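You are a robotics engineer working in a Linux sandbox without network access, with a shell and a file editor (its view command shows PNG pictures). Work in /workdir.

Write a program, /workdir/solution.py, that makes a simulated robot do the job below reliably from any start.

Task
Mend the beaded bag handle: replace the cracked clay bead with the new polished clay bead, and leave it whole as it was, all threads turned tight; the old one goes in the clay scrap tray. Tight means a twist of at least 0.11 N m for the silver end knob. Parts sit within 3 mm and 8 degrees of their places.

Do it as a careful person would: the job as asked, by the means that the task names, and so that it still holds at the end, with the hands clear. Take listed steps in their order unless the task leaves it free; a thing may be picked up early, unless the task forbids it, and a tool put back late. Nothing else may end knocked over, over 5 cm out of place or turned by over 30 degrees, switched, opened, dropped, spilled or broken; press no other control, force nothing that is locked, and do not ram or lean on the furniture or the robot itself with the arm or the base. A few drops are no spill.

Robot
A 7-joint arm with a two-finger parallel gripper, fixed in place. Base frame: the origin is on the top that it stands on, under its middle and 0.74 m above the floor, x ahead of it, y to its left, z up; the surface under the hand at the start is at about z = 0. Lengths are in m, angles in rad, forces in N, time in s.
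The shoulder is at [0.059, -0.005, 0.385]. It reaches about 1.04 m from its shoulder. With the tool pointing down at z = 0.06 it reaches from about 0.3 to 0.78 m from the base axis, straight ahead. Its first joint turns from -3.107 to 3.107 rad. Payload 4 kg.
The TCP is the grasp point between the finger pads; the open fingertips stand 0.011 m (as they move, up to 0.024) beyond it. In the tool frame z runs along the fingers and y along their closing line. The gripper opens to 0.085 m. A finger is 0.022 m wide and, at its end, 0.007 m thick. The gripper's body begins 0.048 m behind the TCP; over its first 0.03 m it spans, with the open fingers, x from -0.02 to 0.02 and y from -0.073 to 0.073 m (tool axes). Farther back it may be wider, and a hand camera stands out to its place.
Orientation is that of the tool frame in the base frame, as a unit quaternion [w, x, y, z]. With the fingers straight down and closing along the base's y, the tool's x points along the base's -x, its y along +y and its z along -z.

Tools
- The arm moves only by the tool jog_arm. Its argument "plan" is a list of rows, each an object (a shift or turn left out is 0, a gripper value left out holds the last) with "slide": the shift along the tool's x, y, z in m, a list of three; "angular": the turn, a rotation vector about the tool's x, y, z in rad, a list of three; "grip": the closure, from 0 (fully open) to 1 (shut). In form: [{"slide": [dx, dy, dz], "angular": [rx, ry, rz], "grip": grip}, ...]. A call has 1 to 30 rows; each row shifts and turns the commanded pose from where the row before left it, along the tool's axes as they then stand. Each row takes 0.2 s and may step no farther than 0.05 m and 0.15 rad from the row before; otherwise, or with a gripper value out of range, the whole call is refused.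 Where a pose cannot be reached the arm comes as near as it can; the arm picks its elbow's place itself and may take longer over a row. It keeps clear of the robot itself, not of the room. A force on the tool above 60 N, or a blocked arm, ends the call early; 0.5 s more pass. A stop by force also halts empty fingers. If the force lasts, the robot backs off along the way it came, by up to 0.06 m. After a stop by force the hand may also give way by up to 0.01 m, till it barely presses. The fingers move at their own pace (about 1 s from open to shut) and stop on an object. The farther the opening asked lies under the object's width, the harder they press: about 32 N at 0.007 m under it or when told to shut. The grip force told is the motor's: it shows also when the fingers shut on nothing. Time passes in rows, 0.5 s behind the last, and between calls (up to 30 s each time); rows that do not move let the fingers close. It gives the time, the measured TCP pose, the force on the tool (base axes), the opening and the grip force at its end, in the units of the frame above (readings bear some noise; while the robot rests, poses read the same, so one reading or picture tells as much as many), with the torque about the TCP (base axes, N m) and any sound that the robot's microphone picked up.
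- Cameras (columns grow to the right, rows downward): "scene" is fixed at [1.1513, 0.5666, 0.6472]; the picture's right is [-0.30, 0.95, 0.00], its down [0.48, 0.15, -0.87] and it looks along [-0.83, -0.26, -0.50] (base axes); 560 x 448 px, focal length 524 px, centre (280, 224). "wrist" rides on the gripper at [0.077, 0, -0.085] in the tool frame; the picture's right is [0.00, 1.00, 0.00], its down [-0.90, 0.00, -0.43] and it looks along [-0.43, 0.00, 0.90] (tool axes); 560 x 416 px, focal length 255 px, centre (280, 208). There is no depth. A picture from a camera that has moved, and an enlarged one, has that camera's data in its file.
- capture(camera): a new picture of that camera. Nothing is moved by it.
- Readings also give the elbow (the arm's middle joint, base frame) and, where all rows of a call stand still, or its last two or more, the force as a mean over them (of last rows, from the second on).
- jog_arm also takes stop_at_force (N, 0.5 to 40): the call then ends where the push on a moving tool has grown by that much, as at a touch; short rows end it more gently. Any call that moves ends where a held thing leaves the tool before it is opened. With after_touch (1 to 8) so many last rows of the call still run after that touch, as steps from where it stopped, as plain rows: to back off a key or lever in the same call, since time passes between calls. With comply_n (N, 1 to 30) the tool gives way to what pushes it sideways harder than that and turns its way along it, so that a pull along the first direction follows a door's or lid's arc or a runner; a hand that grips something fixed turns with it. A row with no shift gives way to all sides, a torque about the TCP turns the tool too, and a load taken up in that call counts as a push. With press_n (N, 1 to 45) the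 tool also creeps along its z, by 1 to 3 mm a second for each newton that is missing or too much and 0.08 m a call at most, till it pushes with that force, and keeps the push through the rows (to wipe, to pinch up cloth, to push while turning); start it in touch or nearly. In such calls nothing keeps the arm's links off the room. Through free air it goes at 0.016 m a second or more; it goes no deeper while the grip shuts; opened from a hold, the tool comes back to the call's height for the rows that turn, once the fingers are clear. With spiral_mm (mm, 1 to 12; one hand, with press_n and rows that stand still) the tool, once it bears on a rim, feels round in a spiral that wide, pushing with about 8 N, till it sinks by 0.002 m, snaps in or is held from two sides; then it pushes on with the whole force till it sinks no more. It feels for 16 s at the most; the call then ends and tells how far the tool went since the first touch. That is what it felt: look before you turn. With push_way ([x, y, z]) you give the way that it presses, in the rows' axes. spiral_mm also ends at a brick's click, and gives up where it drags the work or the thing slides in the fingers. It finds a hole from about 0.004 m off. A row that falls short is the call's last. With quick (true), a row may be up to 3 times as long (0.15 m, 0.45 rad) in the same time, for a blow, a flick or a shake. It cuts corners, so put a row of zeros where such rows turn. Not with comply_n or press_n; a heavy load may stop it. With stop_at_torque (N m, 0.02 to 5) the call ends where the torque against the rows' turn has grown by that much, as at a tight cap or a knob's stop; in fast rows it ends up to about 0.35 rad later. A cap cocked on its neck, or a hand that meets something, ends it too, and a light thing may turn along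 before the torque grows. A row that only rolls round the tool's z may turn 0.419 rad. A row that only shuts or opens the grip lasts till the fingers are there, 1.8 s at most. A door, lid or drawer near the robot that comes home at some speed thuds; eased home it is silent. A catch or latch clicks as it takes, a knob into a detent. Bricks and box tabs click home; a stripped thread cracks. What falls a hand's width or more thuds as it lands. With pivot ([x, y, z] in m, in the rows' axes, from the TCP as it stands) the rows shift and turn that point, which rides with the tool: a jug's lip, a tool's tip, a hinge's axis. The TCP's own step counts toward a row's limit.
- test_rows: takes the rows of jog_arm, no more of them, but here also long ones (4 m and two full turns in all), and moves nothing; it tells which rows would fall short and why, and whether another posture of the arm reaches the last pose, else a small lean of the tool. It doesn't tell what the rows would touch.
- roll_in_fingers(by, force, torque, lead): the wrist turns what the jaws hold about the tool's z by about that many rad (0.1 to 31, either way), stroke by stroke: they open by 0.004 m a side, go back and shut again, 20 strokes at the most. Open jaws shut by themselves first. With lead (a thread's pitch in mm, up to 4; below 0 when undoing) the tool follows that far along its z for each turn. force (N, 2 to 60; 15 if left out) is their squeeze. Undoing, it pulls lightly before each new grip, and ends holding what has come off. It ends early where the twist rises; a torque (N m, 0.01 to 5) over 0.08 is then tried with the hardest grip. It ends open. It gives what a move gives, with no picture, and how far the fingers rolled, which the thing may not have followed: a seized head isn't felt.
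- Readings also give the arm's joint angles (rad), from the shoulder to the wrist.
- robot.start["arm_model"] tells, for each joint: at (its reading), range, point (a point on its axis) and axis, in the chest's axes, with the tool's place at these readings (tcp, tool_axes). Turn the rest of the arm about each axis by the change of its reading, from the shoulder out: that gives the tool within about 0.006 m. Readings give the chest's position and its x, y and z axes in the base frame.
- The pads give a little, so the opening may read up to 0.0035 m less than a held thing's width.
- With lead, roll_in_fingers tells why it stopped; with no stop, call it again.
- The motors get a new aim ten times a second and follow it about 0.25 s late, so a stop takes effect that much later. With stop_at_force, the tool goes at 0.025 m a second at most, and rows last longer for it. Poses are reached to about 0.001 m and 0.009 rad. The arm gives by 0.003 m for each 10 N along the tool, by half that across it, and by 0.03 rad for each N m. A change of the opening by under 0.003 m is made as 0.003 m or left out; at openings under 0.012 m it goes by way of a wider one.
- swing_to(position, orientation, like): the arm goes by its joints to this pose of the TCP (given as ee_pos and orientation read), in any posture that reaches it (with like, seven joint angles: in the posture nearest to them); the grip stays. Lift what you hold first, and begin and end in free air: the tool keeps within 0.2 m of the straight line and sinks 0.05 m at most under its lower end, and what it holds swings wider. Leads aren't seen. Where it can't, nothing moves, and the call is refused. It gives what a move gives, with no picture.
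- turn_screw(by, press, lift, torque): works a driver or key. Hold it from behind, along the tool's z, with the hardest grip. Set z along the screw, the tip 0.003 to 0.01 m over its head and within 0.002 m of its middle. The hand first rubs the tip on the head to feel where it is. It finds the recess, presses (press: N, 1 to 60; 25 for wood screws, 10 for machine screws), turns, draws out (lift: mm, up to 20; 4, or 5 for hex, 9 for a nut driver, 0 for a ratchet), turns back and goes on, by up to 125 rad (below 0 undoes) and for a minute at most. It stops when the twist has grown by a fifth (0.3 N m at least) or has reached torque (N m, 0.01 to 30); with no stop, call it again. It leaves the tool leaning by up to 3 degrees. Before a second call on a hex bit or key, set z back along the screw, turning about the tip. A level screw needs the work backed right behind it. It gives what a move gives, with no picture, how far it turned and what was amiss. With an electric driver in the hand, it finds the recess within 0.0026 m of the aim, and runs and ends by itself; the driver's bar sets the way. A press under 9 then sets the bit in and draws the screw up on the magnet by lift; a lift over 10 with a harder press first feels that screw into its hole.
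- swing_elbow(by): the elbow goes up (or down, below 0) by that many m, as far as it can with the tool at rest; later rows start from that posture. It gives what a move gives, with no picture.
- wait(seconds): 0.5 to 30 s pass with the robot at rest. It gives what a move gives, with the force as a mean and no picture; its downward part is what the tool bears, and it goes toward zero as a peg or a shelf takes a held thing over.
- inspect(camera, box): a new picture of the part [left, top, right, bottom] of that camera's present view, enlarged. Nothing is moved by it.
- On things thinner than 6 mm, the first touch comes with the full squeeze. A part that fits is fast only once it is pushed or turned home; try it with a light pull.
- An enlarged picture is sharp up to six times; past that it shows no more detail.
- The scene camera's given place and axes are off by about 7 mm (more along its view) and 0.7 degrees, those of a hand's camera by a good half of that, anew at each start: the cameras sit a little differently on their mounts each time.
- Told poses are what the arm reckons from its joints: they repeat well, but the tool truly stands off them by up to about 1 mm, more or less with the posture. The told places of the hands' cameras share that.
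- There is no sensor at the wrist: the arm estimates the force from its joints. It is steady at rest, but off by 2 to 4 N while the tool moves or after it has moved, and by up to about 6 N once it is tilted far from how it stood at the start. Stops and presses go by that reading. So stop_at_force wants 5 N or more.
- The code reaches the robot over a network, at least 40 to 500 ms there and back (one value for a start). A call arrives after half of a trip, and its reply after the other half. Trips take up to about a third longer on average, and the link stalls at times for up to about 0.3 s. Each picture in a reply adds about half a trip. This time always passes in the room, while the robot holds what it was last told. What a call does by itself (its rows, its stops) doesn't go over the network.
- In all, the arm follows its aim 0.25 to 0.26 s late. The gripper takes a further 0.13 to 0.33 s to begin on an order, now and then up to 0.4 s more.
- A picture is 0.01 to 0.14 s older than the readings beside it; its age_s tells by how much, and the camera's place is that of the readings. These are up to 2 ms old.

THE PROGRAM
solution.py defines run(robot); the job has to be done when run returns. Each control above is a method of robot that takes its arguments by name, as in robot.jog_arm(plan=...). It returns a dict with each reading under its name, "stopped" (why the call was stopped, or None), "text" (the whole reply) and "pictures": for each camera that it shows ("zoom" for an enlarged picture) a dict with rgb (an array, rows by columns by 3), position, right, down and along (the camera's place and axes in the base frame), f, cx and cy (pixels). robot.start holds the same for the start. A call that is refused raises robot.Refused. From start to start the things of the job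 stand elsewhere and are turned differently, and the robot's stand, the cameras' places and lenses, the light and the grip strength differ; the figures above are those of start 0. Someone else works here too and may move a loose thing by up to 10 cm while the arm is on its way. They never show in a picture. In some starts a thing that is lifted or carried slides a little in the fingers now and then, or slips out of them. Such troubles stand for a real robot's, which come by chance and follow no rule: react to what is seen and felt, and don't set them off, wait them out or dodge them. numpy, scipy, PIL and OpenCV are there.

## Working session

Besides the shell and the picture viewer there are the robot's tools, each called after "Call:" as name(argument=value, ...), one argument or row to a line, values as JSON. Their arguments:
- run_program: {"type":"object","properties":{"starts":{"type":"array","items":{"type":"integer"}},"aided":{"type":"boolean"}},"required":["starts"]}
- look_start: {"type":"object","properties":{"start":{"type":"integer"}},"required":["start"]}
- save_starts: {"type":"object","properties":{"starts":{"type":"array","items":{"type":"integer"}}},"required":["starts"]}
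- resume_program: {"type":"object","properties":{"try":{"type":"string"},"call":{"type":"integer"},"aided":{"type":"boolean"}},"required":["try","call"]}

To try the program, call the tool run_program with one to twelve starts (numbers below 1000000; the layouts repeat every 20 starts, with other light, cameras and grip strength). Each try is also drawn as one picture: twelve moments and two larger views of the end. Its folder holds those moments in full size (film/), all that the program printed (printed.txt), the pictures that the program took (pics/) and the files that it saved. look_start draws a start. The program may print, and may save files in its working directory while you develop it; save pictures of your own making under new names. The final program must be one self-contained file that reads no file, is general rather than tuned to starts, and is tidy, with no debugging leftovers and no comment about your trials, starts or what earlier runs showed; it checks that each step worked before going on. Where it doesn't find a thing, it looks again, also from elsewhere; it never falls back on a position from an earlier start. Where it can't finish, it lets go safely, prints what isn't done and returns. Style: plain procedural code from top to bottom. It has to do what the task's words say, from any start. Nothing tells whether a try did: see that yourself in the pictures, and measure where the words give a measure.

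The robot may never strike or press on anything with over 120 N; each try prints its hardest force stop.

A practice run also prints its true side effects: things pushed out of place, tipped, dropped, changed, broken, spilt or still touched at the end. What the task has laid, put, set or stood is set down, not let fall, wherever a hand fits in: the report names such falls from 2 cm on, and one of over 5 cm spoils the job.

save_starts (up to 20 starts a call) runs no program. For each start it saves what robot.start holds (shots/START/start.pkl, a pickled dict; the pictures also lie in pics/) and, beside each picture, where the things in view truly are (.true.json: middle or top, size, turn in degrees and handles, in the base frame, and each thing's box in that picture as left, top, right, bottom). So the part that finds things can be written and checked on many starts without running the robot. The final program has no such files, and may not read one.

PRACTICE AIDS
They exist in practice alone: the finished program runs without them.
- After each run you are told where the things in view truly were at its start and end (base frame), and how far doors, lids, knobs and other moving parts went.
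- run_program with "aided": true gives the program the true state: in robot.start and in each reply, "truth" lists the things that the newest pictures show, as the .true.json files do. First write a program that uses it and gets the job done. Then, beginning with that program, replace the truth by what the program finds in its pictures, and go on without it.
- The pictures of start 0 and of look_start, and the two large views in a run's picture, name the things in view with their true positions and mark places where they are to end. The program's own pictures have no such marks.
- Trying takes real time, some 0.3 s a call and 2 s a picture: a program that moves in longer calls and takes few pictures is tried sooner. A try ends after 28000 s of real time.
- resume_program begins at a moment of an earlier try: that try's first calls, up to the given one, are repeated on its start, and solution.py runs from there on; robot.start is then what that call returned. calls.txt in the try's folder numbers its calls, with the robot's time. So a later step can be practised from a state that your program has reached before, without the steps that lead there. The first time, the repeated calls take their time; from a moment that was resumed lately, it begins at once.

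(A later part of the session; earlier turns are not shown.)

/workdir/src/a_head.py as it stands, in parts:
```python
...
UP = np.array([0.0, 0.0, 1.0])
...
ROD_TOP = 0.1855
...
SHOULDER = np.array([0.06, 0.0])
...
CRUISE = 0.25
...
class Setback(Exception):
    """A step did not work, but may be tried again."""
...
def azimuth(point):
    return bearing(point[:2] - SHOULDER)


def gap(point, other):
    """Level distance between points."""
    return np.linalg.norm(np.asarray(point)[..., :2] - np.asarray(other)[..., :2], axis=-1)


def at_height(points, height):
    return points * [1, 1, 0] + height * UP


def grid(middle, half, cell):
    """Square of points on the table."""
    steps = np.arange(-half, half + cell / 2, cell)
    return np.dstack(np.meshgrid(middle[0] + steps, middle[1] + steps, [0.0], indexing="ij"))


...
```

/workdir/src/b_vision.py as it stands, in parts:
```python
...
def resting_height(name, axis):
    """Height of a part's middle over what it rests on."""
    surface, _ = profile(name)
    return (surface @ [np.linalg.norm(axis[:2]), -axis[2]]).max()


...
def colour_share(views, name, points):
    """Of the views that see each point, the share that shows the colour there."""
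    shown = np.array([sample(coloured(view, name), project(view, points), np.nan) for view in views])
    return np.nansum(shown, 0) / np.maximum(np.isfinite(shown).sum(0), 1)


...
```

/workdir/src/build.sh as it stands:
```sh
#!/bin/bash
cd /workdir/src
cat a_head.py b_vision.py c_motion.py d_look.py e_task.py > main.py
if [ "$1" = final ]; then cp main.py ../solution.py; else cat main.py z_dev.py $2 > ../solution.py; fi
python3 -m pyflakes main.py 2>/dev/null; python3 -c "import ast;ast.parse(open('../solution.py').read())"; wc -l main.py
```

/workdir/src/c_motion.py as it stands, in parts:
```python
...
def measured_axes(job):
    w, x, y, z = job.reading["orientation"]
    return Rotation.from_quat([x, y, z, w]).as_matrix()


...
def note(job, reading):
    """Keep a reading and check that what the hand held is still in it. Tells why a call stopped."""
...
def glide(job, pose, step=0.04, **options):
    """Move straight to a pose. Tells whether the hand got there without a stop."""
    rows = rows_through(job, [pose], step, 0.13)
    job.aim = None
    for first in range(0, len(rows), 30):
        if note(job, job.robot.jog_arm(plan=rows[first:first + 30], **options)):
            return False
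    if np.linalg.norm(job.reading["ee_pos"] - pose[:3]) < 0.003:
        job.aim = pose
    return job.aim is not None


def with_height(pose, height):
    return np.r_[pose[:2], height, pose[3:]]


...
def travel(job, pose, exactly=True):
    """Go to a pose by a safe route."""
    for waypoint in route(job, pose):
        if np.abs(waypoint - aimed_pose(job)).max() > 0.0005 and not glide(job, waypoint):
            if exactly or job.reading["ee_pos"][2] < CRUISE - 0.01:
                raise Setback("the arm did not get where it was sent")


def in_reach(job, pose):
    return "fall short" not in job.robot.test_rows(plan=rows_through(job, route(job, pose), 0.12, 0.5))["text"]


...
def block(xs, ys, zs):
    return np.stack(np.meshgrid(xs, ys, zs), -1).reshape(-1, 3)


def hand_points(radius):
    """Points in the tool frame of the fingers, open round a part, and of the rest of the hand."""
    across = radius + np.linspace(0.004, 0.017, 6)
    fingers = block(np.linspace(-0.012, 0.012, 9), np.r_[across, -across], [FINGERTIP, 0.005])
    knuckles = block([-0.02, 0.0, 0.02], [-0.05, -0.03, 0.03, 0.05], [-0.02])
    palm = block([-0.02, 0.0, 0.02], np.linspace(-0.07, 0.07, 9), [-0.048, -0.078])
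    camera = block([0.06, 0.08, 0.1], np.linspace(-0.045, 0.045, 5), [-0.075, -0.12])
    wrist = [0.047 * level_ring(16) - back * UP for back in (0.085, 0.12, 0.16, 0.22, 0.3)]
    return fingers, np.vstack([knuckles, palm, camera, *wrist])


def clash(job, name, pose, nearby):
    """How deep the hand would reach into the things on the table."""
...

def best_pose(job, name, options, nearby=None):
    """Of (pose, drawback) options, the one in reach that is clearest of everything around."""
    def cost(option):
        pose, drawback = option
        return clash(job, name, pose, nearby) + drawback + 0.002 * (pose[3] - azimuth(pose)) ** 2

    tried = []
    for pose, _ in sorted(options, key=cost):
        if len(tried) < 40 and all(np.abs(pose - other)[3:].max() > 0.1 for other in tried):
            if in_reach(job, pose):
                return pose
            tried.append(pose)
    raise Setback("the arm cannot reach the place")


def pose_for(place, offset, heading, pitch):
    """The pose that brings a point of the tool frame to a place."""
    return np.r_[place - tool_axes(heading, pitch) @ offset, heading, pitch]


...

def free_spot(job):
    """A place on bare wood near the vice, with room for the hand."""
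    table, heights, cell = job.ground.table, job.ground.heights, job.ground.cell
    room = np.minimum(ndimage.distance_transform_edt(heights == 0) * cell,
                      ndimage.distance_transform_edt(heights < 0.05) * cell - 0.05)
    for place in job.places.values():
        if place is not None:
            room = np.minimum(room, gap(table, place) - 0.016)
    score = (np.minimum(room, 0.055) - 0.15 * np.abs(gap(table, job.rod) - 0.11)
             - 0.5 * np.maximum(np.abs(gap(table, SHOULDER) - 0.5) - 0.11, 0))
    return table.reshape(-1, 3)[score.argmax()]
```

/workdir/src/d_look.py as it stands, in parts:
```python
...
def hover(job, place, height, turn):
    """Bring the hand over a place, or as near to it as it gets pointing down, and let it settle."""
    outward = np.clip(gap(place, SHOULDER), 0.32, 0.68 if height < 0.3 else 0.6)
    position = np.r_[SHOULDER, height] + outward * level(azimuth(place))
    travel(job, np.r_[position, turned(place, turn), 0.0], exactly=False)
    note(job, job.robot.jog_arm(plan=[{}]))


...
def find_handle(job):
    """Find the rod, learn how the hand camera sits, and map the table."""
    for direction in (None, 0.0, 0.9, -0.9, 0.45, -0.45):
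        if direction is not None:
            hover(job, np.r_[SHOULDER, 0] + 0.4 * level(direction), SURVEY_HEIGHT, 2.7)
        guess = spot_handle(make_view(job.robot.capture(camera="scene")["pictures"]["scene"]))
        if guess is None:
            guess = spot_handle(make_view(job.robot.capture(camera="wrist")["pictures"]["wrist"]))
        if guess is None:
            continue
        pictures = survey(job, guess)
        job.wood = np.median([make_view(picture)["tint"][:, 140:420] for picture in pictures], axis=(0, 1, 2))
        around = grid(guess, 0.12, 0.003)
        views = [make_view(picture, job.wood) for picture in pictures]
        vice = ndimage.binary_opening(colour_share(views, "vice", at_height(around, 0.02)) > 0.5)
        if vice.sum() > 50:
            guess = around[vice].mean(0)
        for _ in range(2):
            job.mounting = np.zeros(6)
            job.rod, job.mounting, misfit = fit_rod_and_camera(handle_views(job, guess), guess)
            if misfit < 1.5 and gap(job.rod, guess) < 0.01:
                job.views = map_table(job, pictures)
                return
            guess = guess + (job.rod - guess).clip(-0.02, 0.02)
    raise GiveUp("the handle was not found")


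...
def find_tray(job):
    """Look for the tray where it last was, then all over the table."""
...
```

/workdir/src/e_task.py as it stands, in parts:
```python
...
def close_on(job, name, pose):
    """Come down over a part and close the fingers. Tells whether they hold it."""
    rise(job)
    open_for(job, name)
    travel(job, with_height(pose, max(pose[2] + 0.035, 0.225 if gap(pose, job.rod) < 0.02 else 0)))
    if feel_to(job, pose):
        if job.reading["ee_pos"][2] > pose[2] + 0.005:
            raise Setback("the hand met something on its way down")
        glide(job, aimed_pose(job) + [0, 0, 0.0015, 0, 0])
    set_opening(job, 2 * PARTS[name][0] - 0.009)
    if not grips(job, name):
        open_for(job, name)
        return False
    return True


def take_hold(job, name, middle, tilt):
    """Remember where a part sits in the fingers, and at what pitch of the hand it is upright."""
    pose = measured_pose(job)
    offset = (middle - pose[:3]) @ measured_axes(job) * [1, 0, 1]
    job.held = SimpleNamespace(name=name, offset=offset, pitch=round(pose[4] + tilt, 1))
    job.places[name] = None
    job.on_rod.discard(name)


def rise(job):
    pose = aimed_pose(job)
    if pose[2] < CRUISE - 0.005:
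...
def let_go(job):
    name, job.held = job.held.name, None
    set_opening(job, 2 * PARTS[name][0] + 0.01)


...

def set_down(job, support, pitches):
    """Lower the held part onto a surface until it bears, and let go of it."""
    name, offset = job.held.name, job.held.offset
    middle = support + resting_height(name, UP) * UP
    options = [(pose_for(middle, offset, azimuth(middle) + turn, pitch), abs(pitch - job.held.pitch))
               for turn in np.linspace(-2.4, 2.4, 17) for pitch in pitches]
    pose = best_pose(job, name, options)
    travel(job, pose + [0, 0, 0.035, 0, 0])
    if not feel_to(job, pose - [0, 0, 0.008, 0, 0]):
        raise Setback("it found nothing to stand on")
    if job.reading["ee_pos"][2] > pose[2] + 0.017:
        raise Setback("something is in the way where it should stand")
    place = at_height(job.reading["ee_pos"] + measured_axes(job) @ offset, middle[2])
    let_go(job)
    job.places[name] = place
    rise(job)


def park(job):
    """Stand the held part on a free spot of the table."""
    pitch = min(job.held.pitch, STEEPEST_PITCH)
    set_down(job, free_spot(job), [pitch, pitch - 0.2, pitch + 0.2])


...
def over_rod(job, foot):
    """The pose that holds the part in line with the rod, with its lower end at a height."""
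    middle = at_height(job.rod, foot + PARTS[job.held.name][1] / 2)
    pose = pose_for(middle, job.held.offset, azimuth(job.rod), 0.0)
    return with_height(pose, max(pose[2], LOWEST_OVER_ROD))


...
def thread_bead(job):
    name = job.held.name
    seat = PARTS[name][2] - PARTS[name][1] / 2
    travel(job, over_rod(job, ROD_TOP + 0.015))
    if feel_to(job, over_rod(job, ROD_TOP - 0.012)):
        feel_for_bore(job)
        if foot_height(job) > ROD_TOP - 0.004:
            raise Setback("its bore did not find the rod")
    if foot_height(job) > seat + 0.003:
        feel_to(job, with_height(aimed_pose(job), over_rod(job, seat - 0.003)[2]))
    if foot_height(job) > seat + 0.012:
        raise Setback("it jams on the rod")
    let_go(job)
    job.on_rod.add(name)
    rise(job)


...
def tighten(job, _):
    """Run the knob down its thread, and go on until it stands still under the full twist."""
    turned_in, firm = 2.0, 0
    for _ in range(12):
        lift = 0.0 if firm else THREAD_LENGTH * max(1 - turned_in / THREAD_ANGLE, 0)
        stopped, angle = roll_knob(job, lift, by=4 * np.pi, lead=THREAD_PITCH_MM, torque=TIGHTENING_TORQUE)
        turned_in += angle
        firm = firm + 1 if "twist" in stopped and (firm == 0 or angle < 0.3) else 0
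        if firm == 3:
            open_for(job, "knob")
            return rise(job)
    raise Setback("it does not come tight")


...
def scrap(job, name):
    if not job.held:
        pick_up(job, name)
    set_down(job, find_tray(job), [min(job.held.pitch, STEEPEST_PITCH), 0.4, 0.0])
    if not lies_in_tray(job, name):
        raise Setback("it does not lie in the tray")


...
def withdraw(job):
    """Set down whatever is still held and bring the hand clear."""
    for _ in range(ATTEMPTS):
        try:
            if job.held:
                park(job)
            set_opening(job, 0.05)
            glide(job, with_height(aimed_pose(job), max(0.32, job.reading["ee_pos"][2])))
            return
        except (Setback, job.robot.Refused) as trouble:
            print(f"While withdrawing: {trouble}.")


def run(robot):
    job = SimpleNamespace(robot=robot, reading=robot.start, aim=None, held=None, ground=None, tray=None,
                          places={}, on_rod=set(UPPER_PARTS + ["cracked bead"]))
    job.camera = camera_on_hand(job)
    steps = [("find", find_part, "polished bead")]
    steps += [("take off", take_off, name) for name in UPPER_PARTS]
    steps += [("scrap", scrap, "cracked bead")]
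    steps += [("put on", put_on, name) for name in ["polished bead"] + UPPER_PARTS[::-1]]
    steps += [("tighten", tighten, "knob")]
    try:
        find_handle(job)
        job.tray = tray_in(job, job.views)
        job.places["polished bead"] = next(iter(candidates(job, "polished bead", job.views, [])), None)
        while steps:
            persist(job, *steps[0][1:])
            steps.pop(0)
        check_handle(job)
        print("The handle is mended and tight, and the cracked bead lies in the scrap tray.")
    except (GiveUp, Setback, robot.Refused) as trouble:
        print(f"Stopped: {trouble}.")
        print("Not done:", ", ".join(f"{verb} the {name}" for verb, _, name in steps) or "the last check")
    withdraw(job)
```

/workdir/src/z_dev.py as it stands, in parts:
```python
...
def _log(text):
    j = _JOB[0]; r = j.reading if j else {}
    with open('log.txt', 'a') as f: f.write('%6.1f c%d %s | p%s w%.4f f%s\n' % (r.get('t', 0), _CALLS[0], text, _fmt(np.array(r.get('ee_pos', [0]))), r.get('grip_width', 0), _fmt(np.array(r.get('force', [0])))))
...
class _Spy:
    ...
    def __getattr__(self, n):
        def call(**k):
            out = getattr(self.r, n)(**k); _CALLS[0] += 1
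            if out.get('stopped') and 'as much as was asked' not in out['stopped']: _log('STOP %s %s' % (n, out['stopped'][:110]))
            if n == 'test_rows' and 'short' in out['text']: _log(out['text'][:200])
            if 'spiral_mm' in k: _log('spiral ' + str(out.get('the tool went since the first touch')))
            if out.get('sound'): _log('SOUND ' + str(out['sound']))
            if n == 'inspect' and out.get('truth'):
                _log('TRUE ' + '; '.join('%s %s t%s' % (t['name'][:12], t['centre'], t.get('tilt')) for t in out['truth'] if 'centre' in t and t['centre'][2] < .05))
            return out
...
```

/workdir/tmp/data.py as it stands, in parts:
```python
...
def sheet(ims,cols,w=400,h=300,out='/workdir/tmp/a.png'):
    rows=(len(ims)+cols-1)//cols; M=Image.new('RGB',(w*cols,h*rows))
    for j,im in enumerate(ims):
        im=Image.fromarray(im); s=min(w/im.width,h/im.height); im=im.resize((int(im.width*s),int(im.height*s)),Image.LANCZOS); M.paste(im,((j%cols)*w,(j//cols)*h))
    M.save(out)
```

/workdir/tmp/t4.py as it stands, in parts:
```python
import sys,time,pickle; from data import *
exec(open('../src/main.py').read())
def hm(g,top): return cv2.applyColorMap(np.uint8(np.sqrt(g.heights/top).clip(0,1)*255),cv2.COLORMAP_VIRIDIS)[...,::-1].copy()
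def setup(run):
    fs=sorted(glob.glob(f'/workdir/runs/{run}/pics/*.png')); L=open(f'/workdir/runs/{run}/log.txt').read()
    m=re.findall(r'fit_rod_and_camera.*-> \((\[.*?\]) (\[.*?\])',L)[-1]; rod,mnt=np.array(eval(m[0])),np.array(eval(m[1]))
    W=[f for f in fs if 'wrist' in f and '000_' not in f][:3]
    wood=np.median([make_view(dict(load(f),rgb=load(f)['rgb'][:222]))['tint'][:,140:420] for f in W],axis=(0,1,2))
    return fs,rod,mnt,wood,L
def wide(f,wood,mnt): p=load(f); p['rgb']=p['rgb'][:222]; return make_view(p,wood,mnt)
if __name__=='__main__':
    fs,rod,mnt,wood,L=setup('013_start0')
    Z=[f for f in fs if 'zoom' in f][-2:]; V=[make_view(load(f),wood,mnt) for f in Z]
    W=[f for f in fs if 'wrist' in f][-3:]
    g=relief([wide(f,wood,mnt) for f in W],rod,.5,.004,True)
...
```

View /workdir/tmp/a.png

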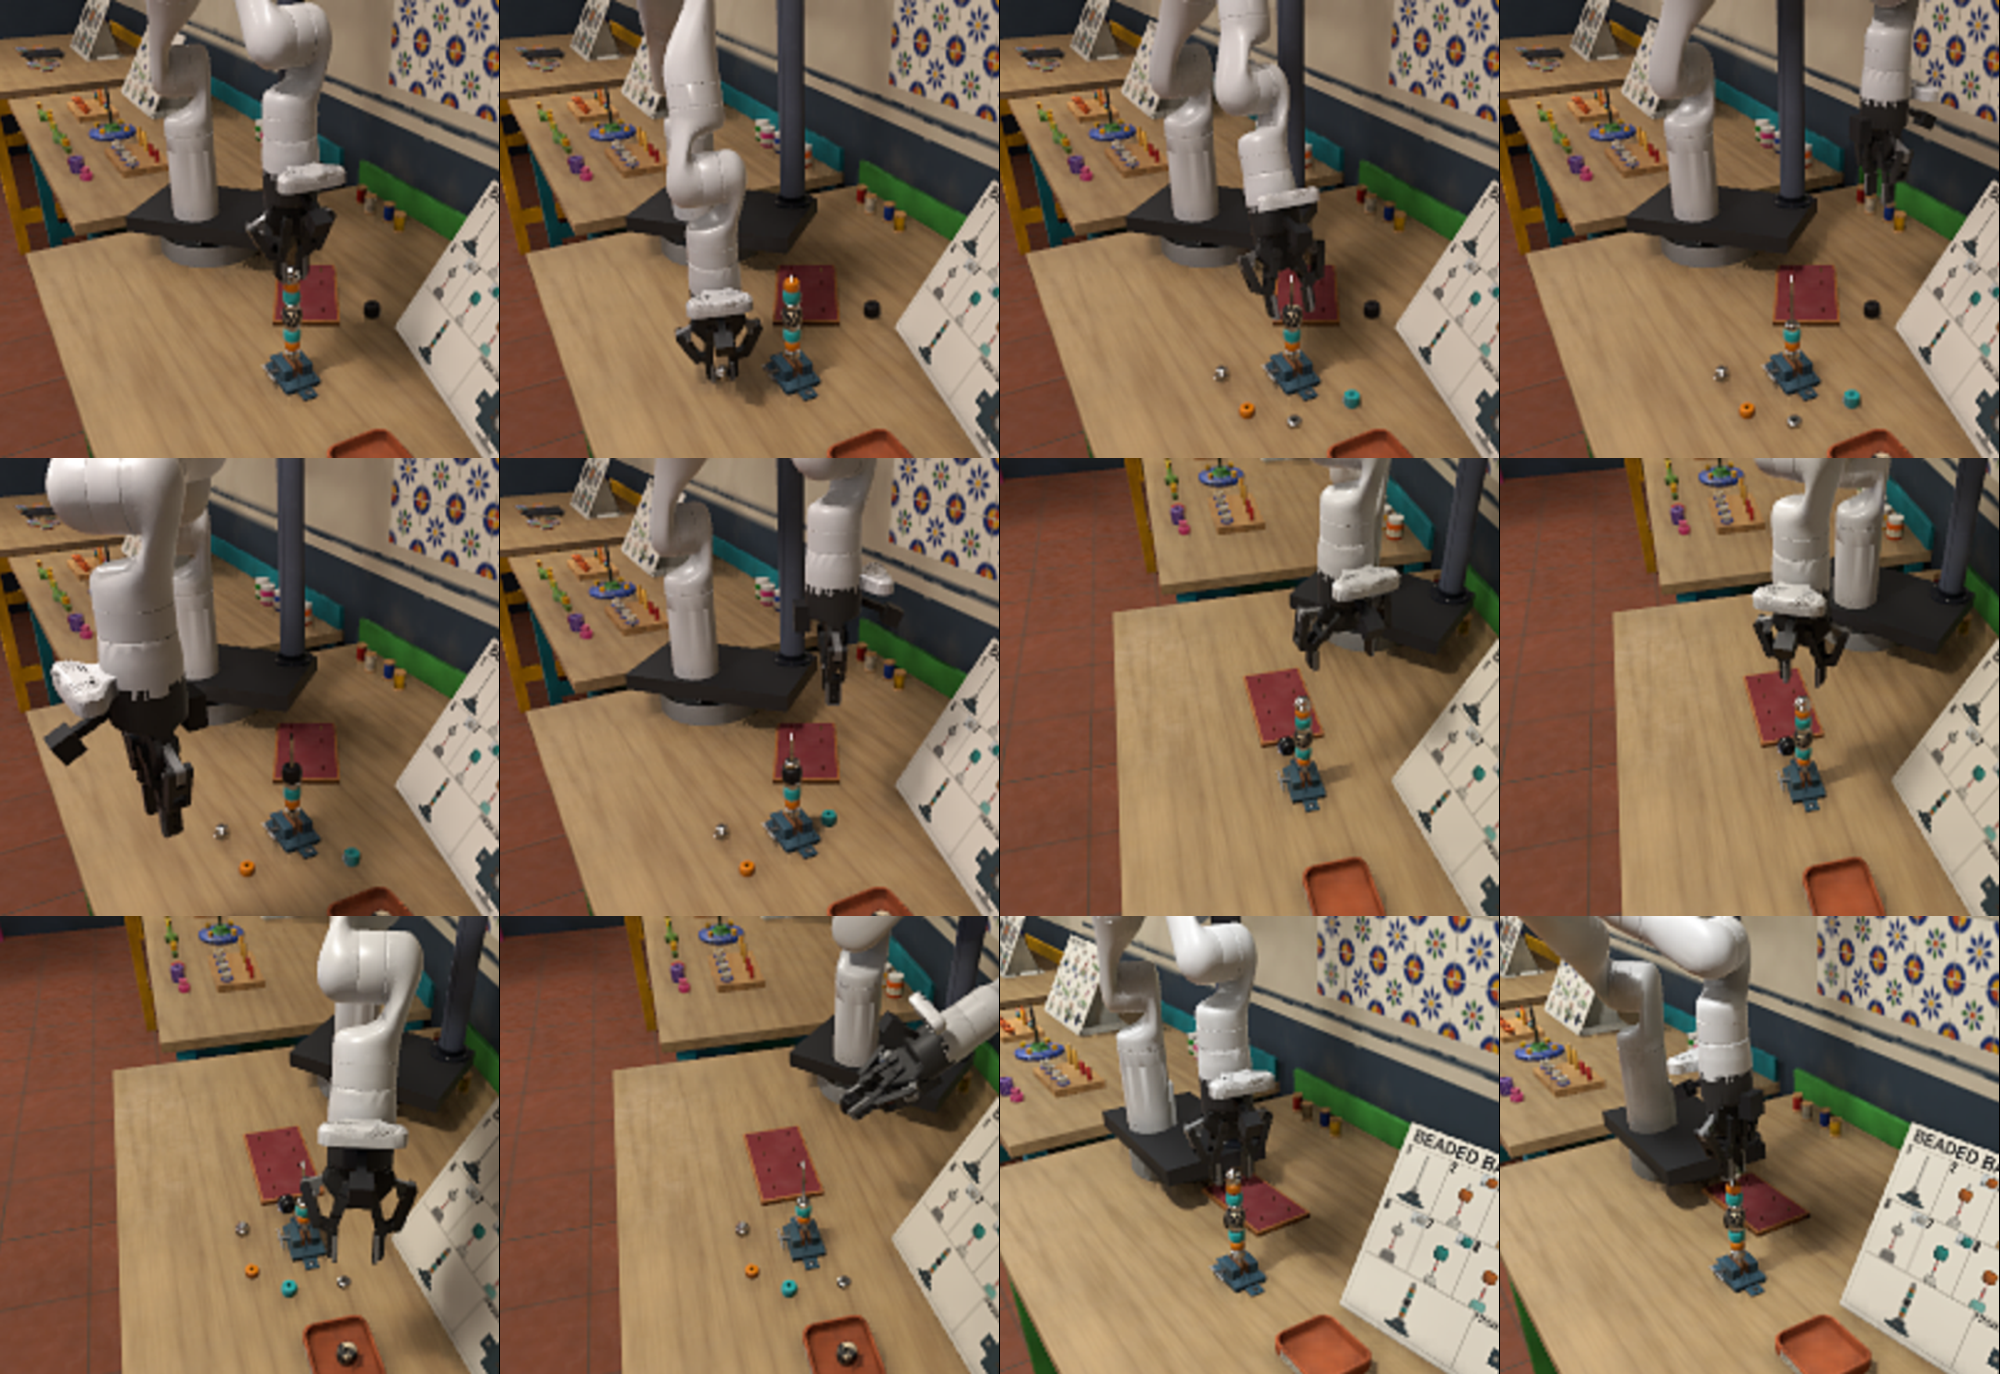

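```bash
cd /workdir/tmp && cat > t5.py <<'E'
from t4 import *
ims=[]
for s in (0,1,9,11,16,19):
    fs,rod,mnt,wood,L=setup(f'013_start{s}')
    W=[f for f in fs if 'wrist' in f and '000_' not in f][:3]
    V=[wide(f,wood,np.zeros(6)) for f in W]
    T=grid(rod+[.01,.01,0],.12,.003); m=colour_share(V,'vice',at_height(T,.02))
    for th in (.3,.5):
        k=ndimage.binary_opening(m>th); print(s,th,k.sum(),np.round((T[k].mean(0)-rod)[:2]*1000),end=' | ')
    print(np.round(wood,2), np.round((np.average(T.reshape(-1,3),0,m.ravel()**2)-rod)[:2]*1000))
    ims+=[np.uint8(np.dstack([m]*3)*255)]
    print('   ',re.findall(r'best_pose\(polished.*?\|',L)[:1])
sheet(ims,6,300,300)
E
python3 t5.py
```

```text
0 0.3 424 [-1. -3.] | 0 0.5 33 [17. 20.] | [ 4.79  0.2  -0.33] [ 3. -0.]
    ['best_pose(polished bead) -> [0.1815,0.3968,0.0289,0.2237,0.] |']
1 0.3 309 [-9. -1.] | 1 0.5 53 [3. 2.] | [ 4.83  0.25 -0.37] [-7. -1.]
    ['best_pose(polished bead) -> [0.5453,-0.153,0.0383,-0.0099,-0.25] |']
9 0.3 381 [-4. -1.] | 9 0.5 103 [ 7. 13.] | [ 4.8   0.24 -0.34] [-3.  4.]
    ['best_pose(polished bead) -> [0.0875,0.3172,0.0418,2.5345,0.] |']
11 0.3 246 [-7.  6.] | 11 0.5 42 [-17.   6.] | [ 4.75  0.23 -0.35] [-6.  5.]
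    ['best_pose(polished bead) -> [0.4424,0.0653,0.0299,-2.276,-0.6] |']
16 0.3 338 [-4. -1.] | 16 0.5 112 [-9. 16.] | [ 5.15  0.16 -0.28] [-4.  5.]
    ['best_pose(polished bead) -> [0.0402,0.3053,0.0291,0.1357,0.] |']
19 0.3 397 [ 1. -3.] | 19 0.5 147 [-0. -3.] | [ 4.9   0.21 -0.35] [ 1. -4.]
    ['best_pose(polished bead) -> [0.136,-0.2548,0.041,-1.2809,0.] |']
```

```bash
cd /workdir/src && python3 - <<'E'
import re
def sub(f,a,b):
    s=open(f).read(); assert s.count(a)==1,(f,a,s.count(a)); open(f,'w').write(s.replace(a,b))
sub('d_look.py','at_height(around, 0.02)) > 0.5)','at_height(around, 0.02)) > 0.3)')
sub('d_look.py','gap(job.rod, guess) < 0.01:','gap(job.rod, guess) < 0.012:')
sub('d_look.py','    note(job, job.robot.jog_arm(plan=[{}]))\n','    settle(job)\n')
sub('c_motion.py','''    camera = block([0.06, 0.08, 0.1], np.linspace(-0.045, 0.045, 5), [-0.075, -0.12])
''','''    camera = block([0.06, 0.08, 0.1], np.linspace(-0.03, 0.03, 5), [-0.075, -0.11])
    head = block([0.04, 0.06, 0.08], np.linspace(-0.05, 0.05, 6), [-0.14, -0.17])
    socket = block([-0.05, -0.068], np.linspace(-0.03, 0.03, 5), [-0.08, -0.11, -0.14])
''')
sub('c_motion.py','palm, camera, *wrist','palm, camera, head, socket, *wrist')
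sub('c_motion.py','''    if np.linalg.norm(job.reading["ee_pos"] - pose[:3]) < 0.003:
        job.aim = pose
    return job.aim is not None
''','''    if np.linalg.norm(job.reading["ee_pos"] - pose[:3]) > 0.003:
        settle(job)
    if np.linalg.norm(job.reading["ee_pos"] - pose[:3]) < 0.005:
        job.aim = pose
    return job.aim is not None


def settle(job):
    note(job, job.robot.jog_arm(plan=[{}]))


def line_up(job, pose):
    """Go to a pose and take out most of the error that is left there."""
    travel(job, pose)
    settle(job)
    job.aim = np.r_[pose[:3] + 0.7 * (job.reading["ee_pos"] - pose[:3]), pose[3:]]
    glide(job, pose)
''')
sub('c_motion.py','''        return clash(job, name, pose, nearby) + drawback + 0.002 * (pose[3] - azimuth(pose)) ** 2

    tried = []
    for pose, _ in sorted(options, key=cost):
        if len(tried) < 40 and all(np.abs(pose - other)[3:].max() > 0.1 for other in tried):
            if in_reach(job, pose):
                return pose
''','''        failures = sum(alike(pose, other, 0.5) for other in job.unproven)
        return clash(job, name, pose, nearby) + drawback + 0.002 * (pose[3] - azimuth(pose)) ** 2 + 0.2 * failures

    tried = []
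    for pose, _ in sorted(options, key=cost):
        if len(tried) < 40 and not any(alike(pose, other, 0.1) for other in tried):
            if in_reach(job, pose):
                job.unproven.append(pose)
                return pose
''')
sub('c_motion.py','''def best_pose(job, name, options, nearby=None):
    """Of (pose, drawback) options, the one in reach that is clearest of everything around."""
''','''def alike(pose, other, angle):
    return gap(pose, other) < 0.02 and abs(pose[3] - other[3]) < angle and abs(pose[4] - other[4]) < 0.15


def best_pose(job, name, options, nearby=None):
    """Of (pose, drawback) options, the one in reach that is clearest of everything around.

    The choice is shunned from then on, unless the step that asked for it works.
    """
''')
s=open('c_motion.py').read(); i=s.index('def free_spot')
s=s[:i]+'''def free_spots(job, pitch):
    """Places on bare wood near the vice with room for the hand, each with its drawback."""
    table, heights, cell = job.ground.table, job.ground.heights, job.ground.cell
    room = np.minimum(ndimage.distance_transform_edt(heights == 0) * cell,
                      ndimage.distance_transform_edt(heights < 0.05) * cell - 0.05)
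    for place in job.places.values():
        if place is not None:
            room = np.minimum(room, gap(table, place) - 0.016)
    outward = gap(table, SHOULDER)
    nearest = 0.56 if pitch > 0.5 else 0.39  # a leaning hand needs room between its wrist and the robot
    drawback = (4 * np.maximum(0.055 - room, 0) + 0.6 * np.abs(gap(table, job.rod) - 0.12)
                + 2 * np.abs(outward - np.clip(outward, nearest, 0.63)))
    spots = []
    for _ in range(8):
        spots.append((table.reshape(-1, 3)[drawback.argmin()], drawback.min()))
        drawback[gap(table, spots[-1][0]) < 0.04] = np.inf
    return spots
'''
open('c_motion.py','w').write(s)
sub('e_task.py','    travel(job, with_height(pose, max(pose[2] + 0.035, 0.225 if gap(pose, job.rod) < 0.02 else 0)))',
 '    line_up(job, with_height(pose, max(pose[2] + 0.035, 0.225 if gap(pose, job.rod) < 0.06 else 0)))')
sub('e_task.py','''    job.on_rod.discard(name)


def rise''','''    job.on_rod.discard(name)
    job.unproven.clear()


def rise''')
sub('e_task.py','''def set_down(job, support, pitches):
    """Lower the held part onto a surface until it bears, and let go of it."""
    name, offset = job.held.name, job.held.offset
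    middle = support + resting_height(name, UP) * UP
    options = [(pose_for(middle, offset, azimuth(middle) + turn, pitch), abs(pitch - job.held.pitch))
               for turn in np.linspace(-2.4, 2.4, 17) for pitch in pitches]
    pose = best_pose(job, name, options)
''','''def set_down(job, spots, pitches):
    """Lower the held part onto the best of some spots until it bears, and let go of it."""
    name, offset = job.held.name, job.held.offset
    options = [(pose_for(spot + resting_height(name, UP) * UP, offset, azimuth(spot) + turn, pitch),
                drawback + abs(pitch - job.held.pitch) + 0.1 * max(pitch - 0.5, 0) * turn ** 2)
               for spot, drawback in spots for turn in np.linspace(-2.4, 2.4, 17) for pitch in pitches]
    pose = best_pose(job, name, options)
''')
sub('e_task.py','''    place = at_height(job.reading["ee_pos"] + measured_axes(job) @ offset, middle[2])
    let_go(job)
    job.places[name] = place
''','''    middle = at_height(job.reading["ee_pos"], pose[2]) + measured_axes(job) @ offset
    let_go(job)
    job.places[name] = middle
    job.unproven.clear()
''')
sub('e_task.py','set_down(job, free_spot(job), [pitch, pitch - 0.2, pitch + 0.2])','set_down(job, free_spots(job, pitch), [pitch, pitch - 0.2, pitch + 0.2])')
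sub('e_task.py','set_down(job, find_tray(job), [','set_down(job, [(find_tray(job), 0.0)], [')
s=open('e_task.py').read().replace('    travel(job, over_rod(job, ROD_TOP + 0.015))','    line_up(job, over_rod(job, ROD_TOP + 0.015))'); open('e_task.py','w').write(s)
sub('e_task.py','(firm == 0 or angle < 0.3)','(firm == 0 or angle < 2.0)')
sub('e_task.py','''            print(f"While withdrawing: {trouble}.")
''','''            print(f"While withdrawing: {trouble}.")
            if job.held:
                job.held.pitch = 0.0
''')
sub('e_task.py','places={}, on_rod','places={}, unproven=[], on_rod')
s=open('z_dev.py').read().replace('free_spot ','line_up ').replace("if 'centre' in t and t['centre'][2] < .05","if 'centre' in t and t['centre'][2] < .05 and 'board' not in t['name'] and 'tray' not in t['name']"); open('z_dev.py','w').write(s)
E
cat > z_drop.py <<'E'


# ---- development stress: every part is let fall once instead of being set down
_DROPPED = set()
_park = park
def park(job):
    name = job.held.name
    if name not in _DROPPED:
        _DROPPED.add(name)
        spot = free_spots(job, 0.0)[0][0]
        rng = np.random.default_rng(int(job.reading['t'] * 100))
        travel(job, np.r_[spot[:2], CRUISE, azimuth(spot) + rng.uniform(-1, 1), rng.uniform(0.5, 1.1)])
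        travel(job, with_height(job.aim, rng.uniform(0.06, 0.14)))
        let_go(job); rise(job); job.places[name] = None
        _log('DROPPED ' + name)
        raise Setback('dropped on purpose')
    _park(job)
E
./build.sh dev z_drop.py
```

```text
1083 main.py
```

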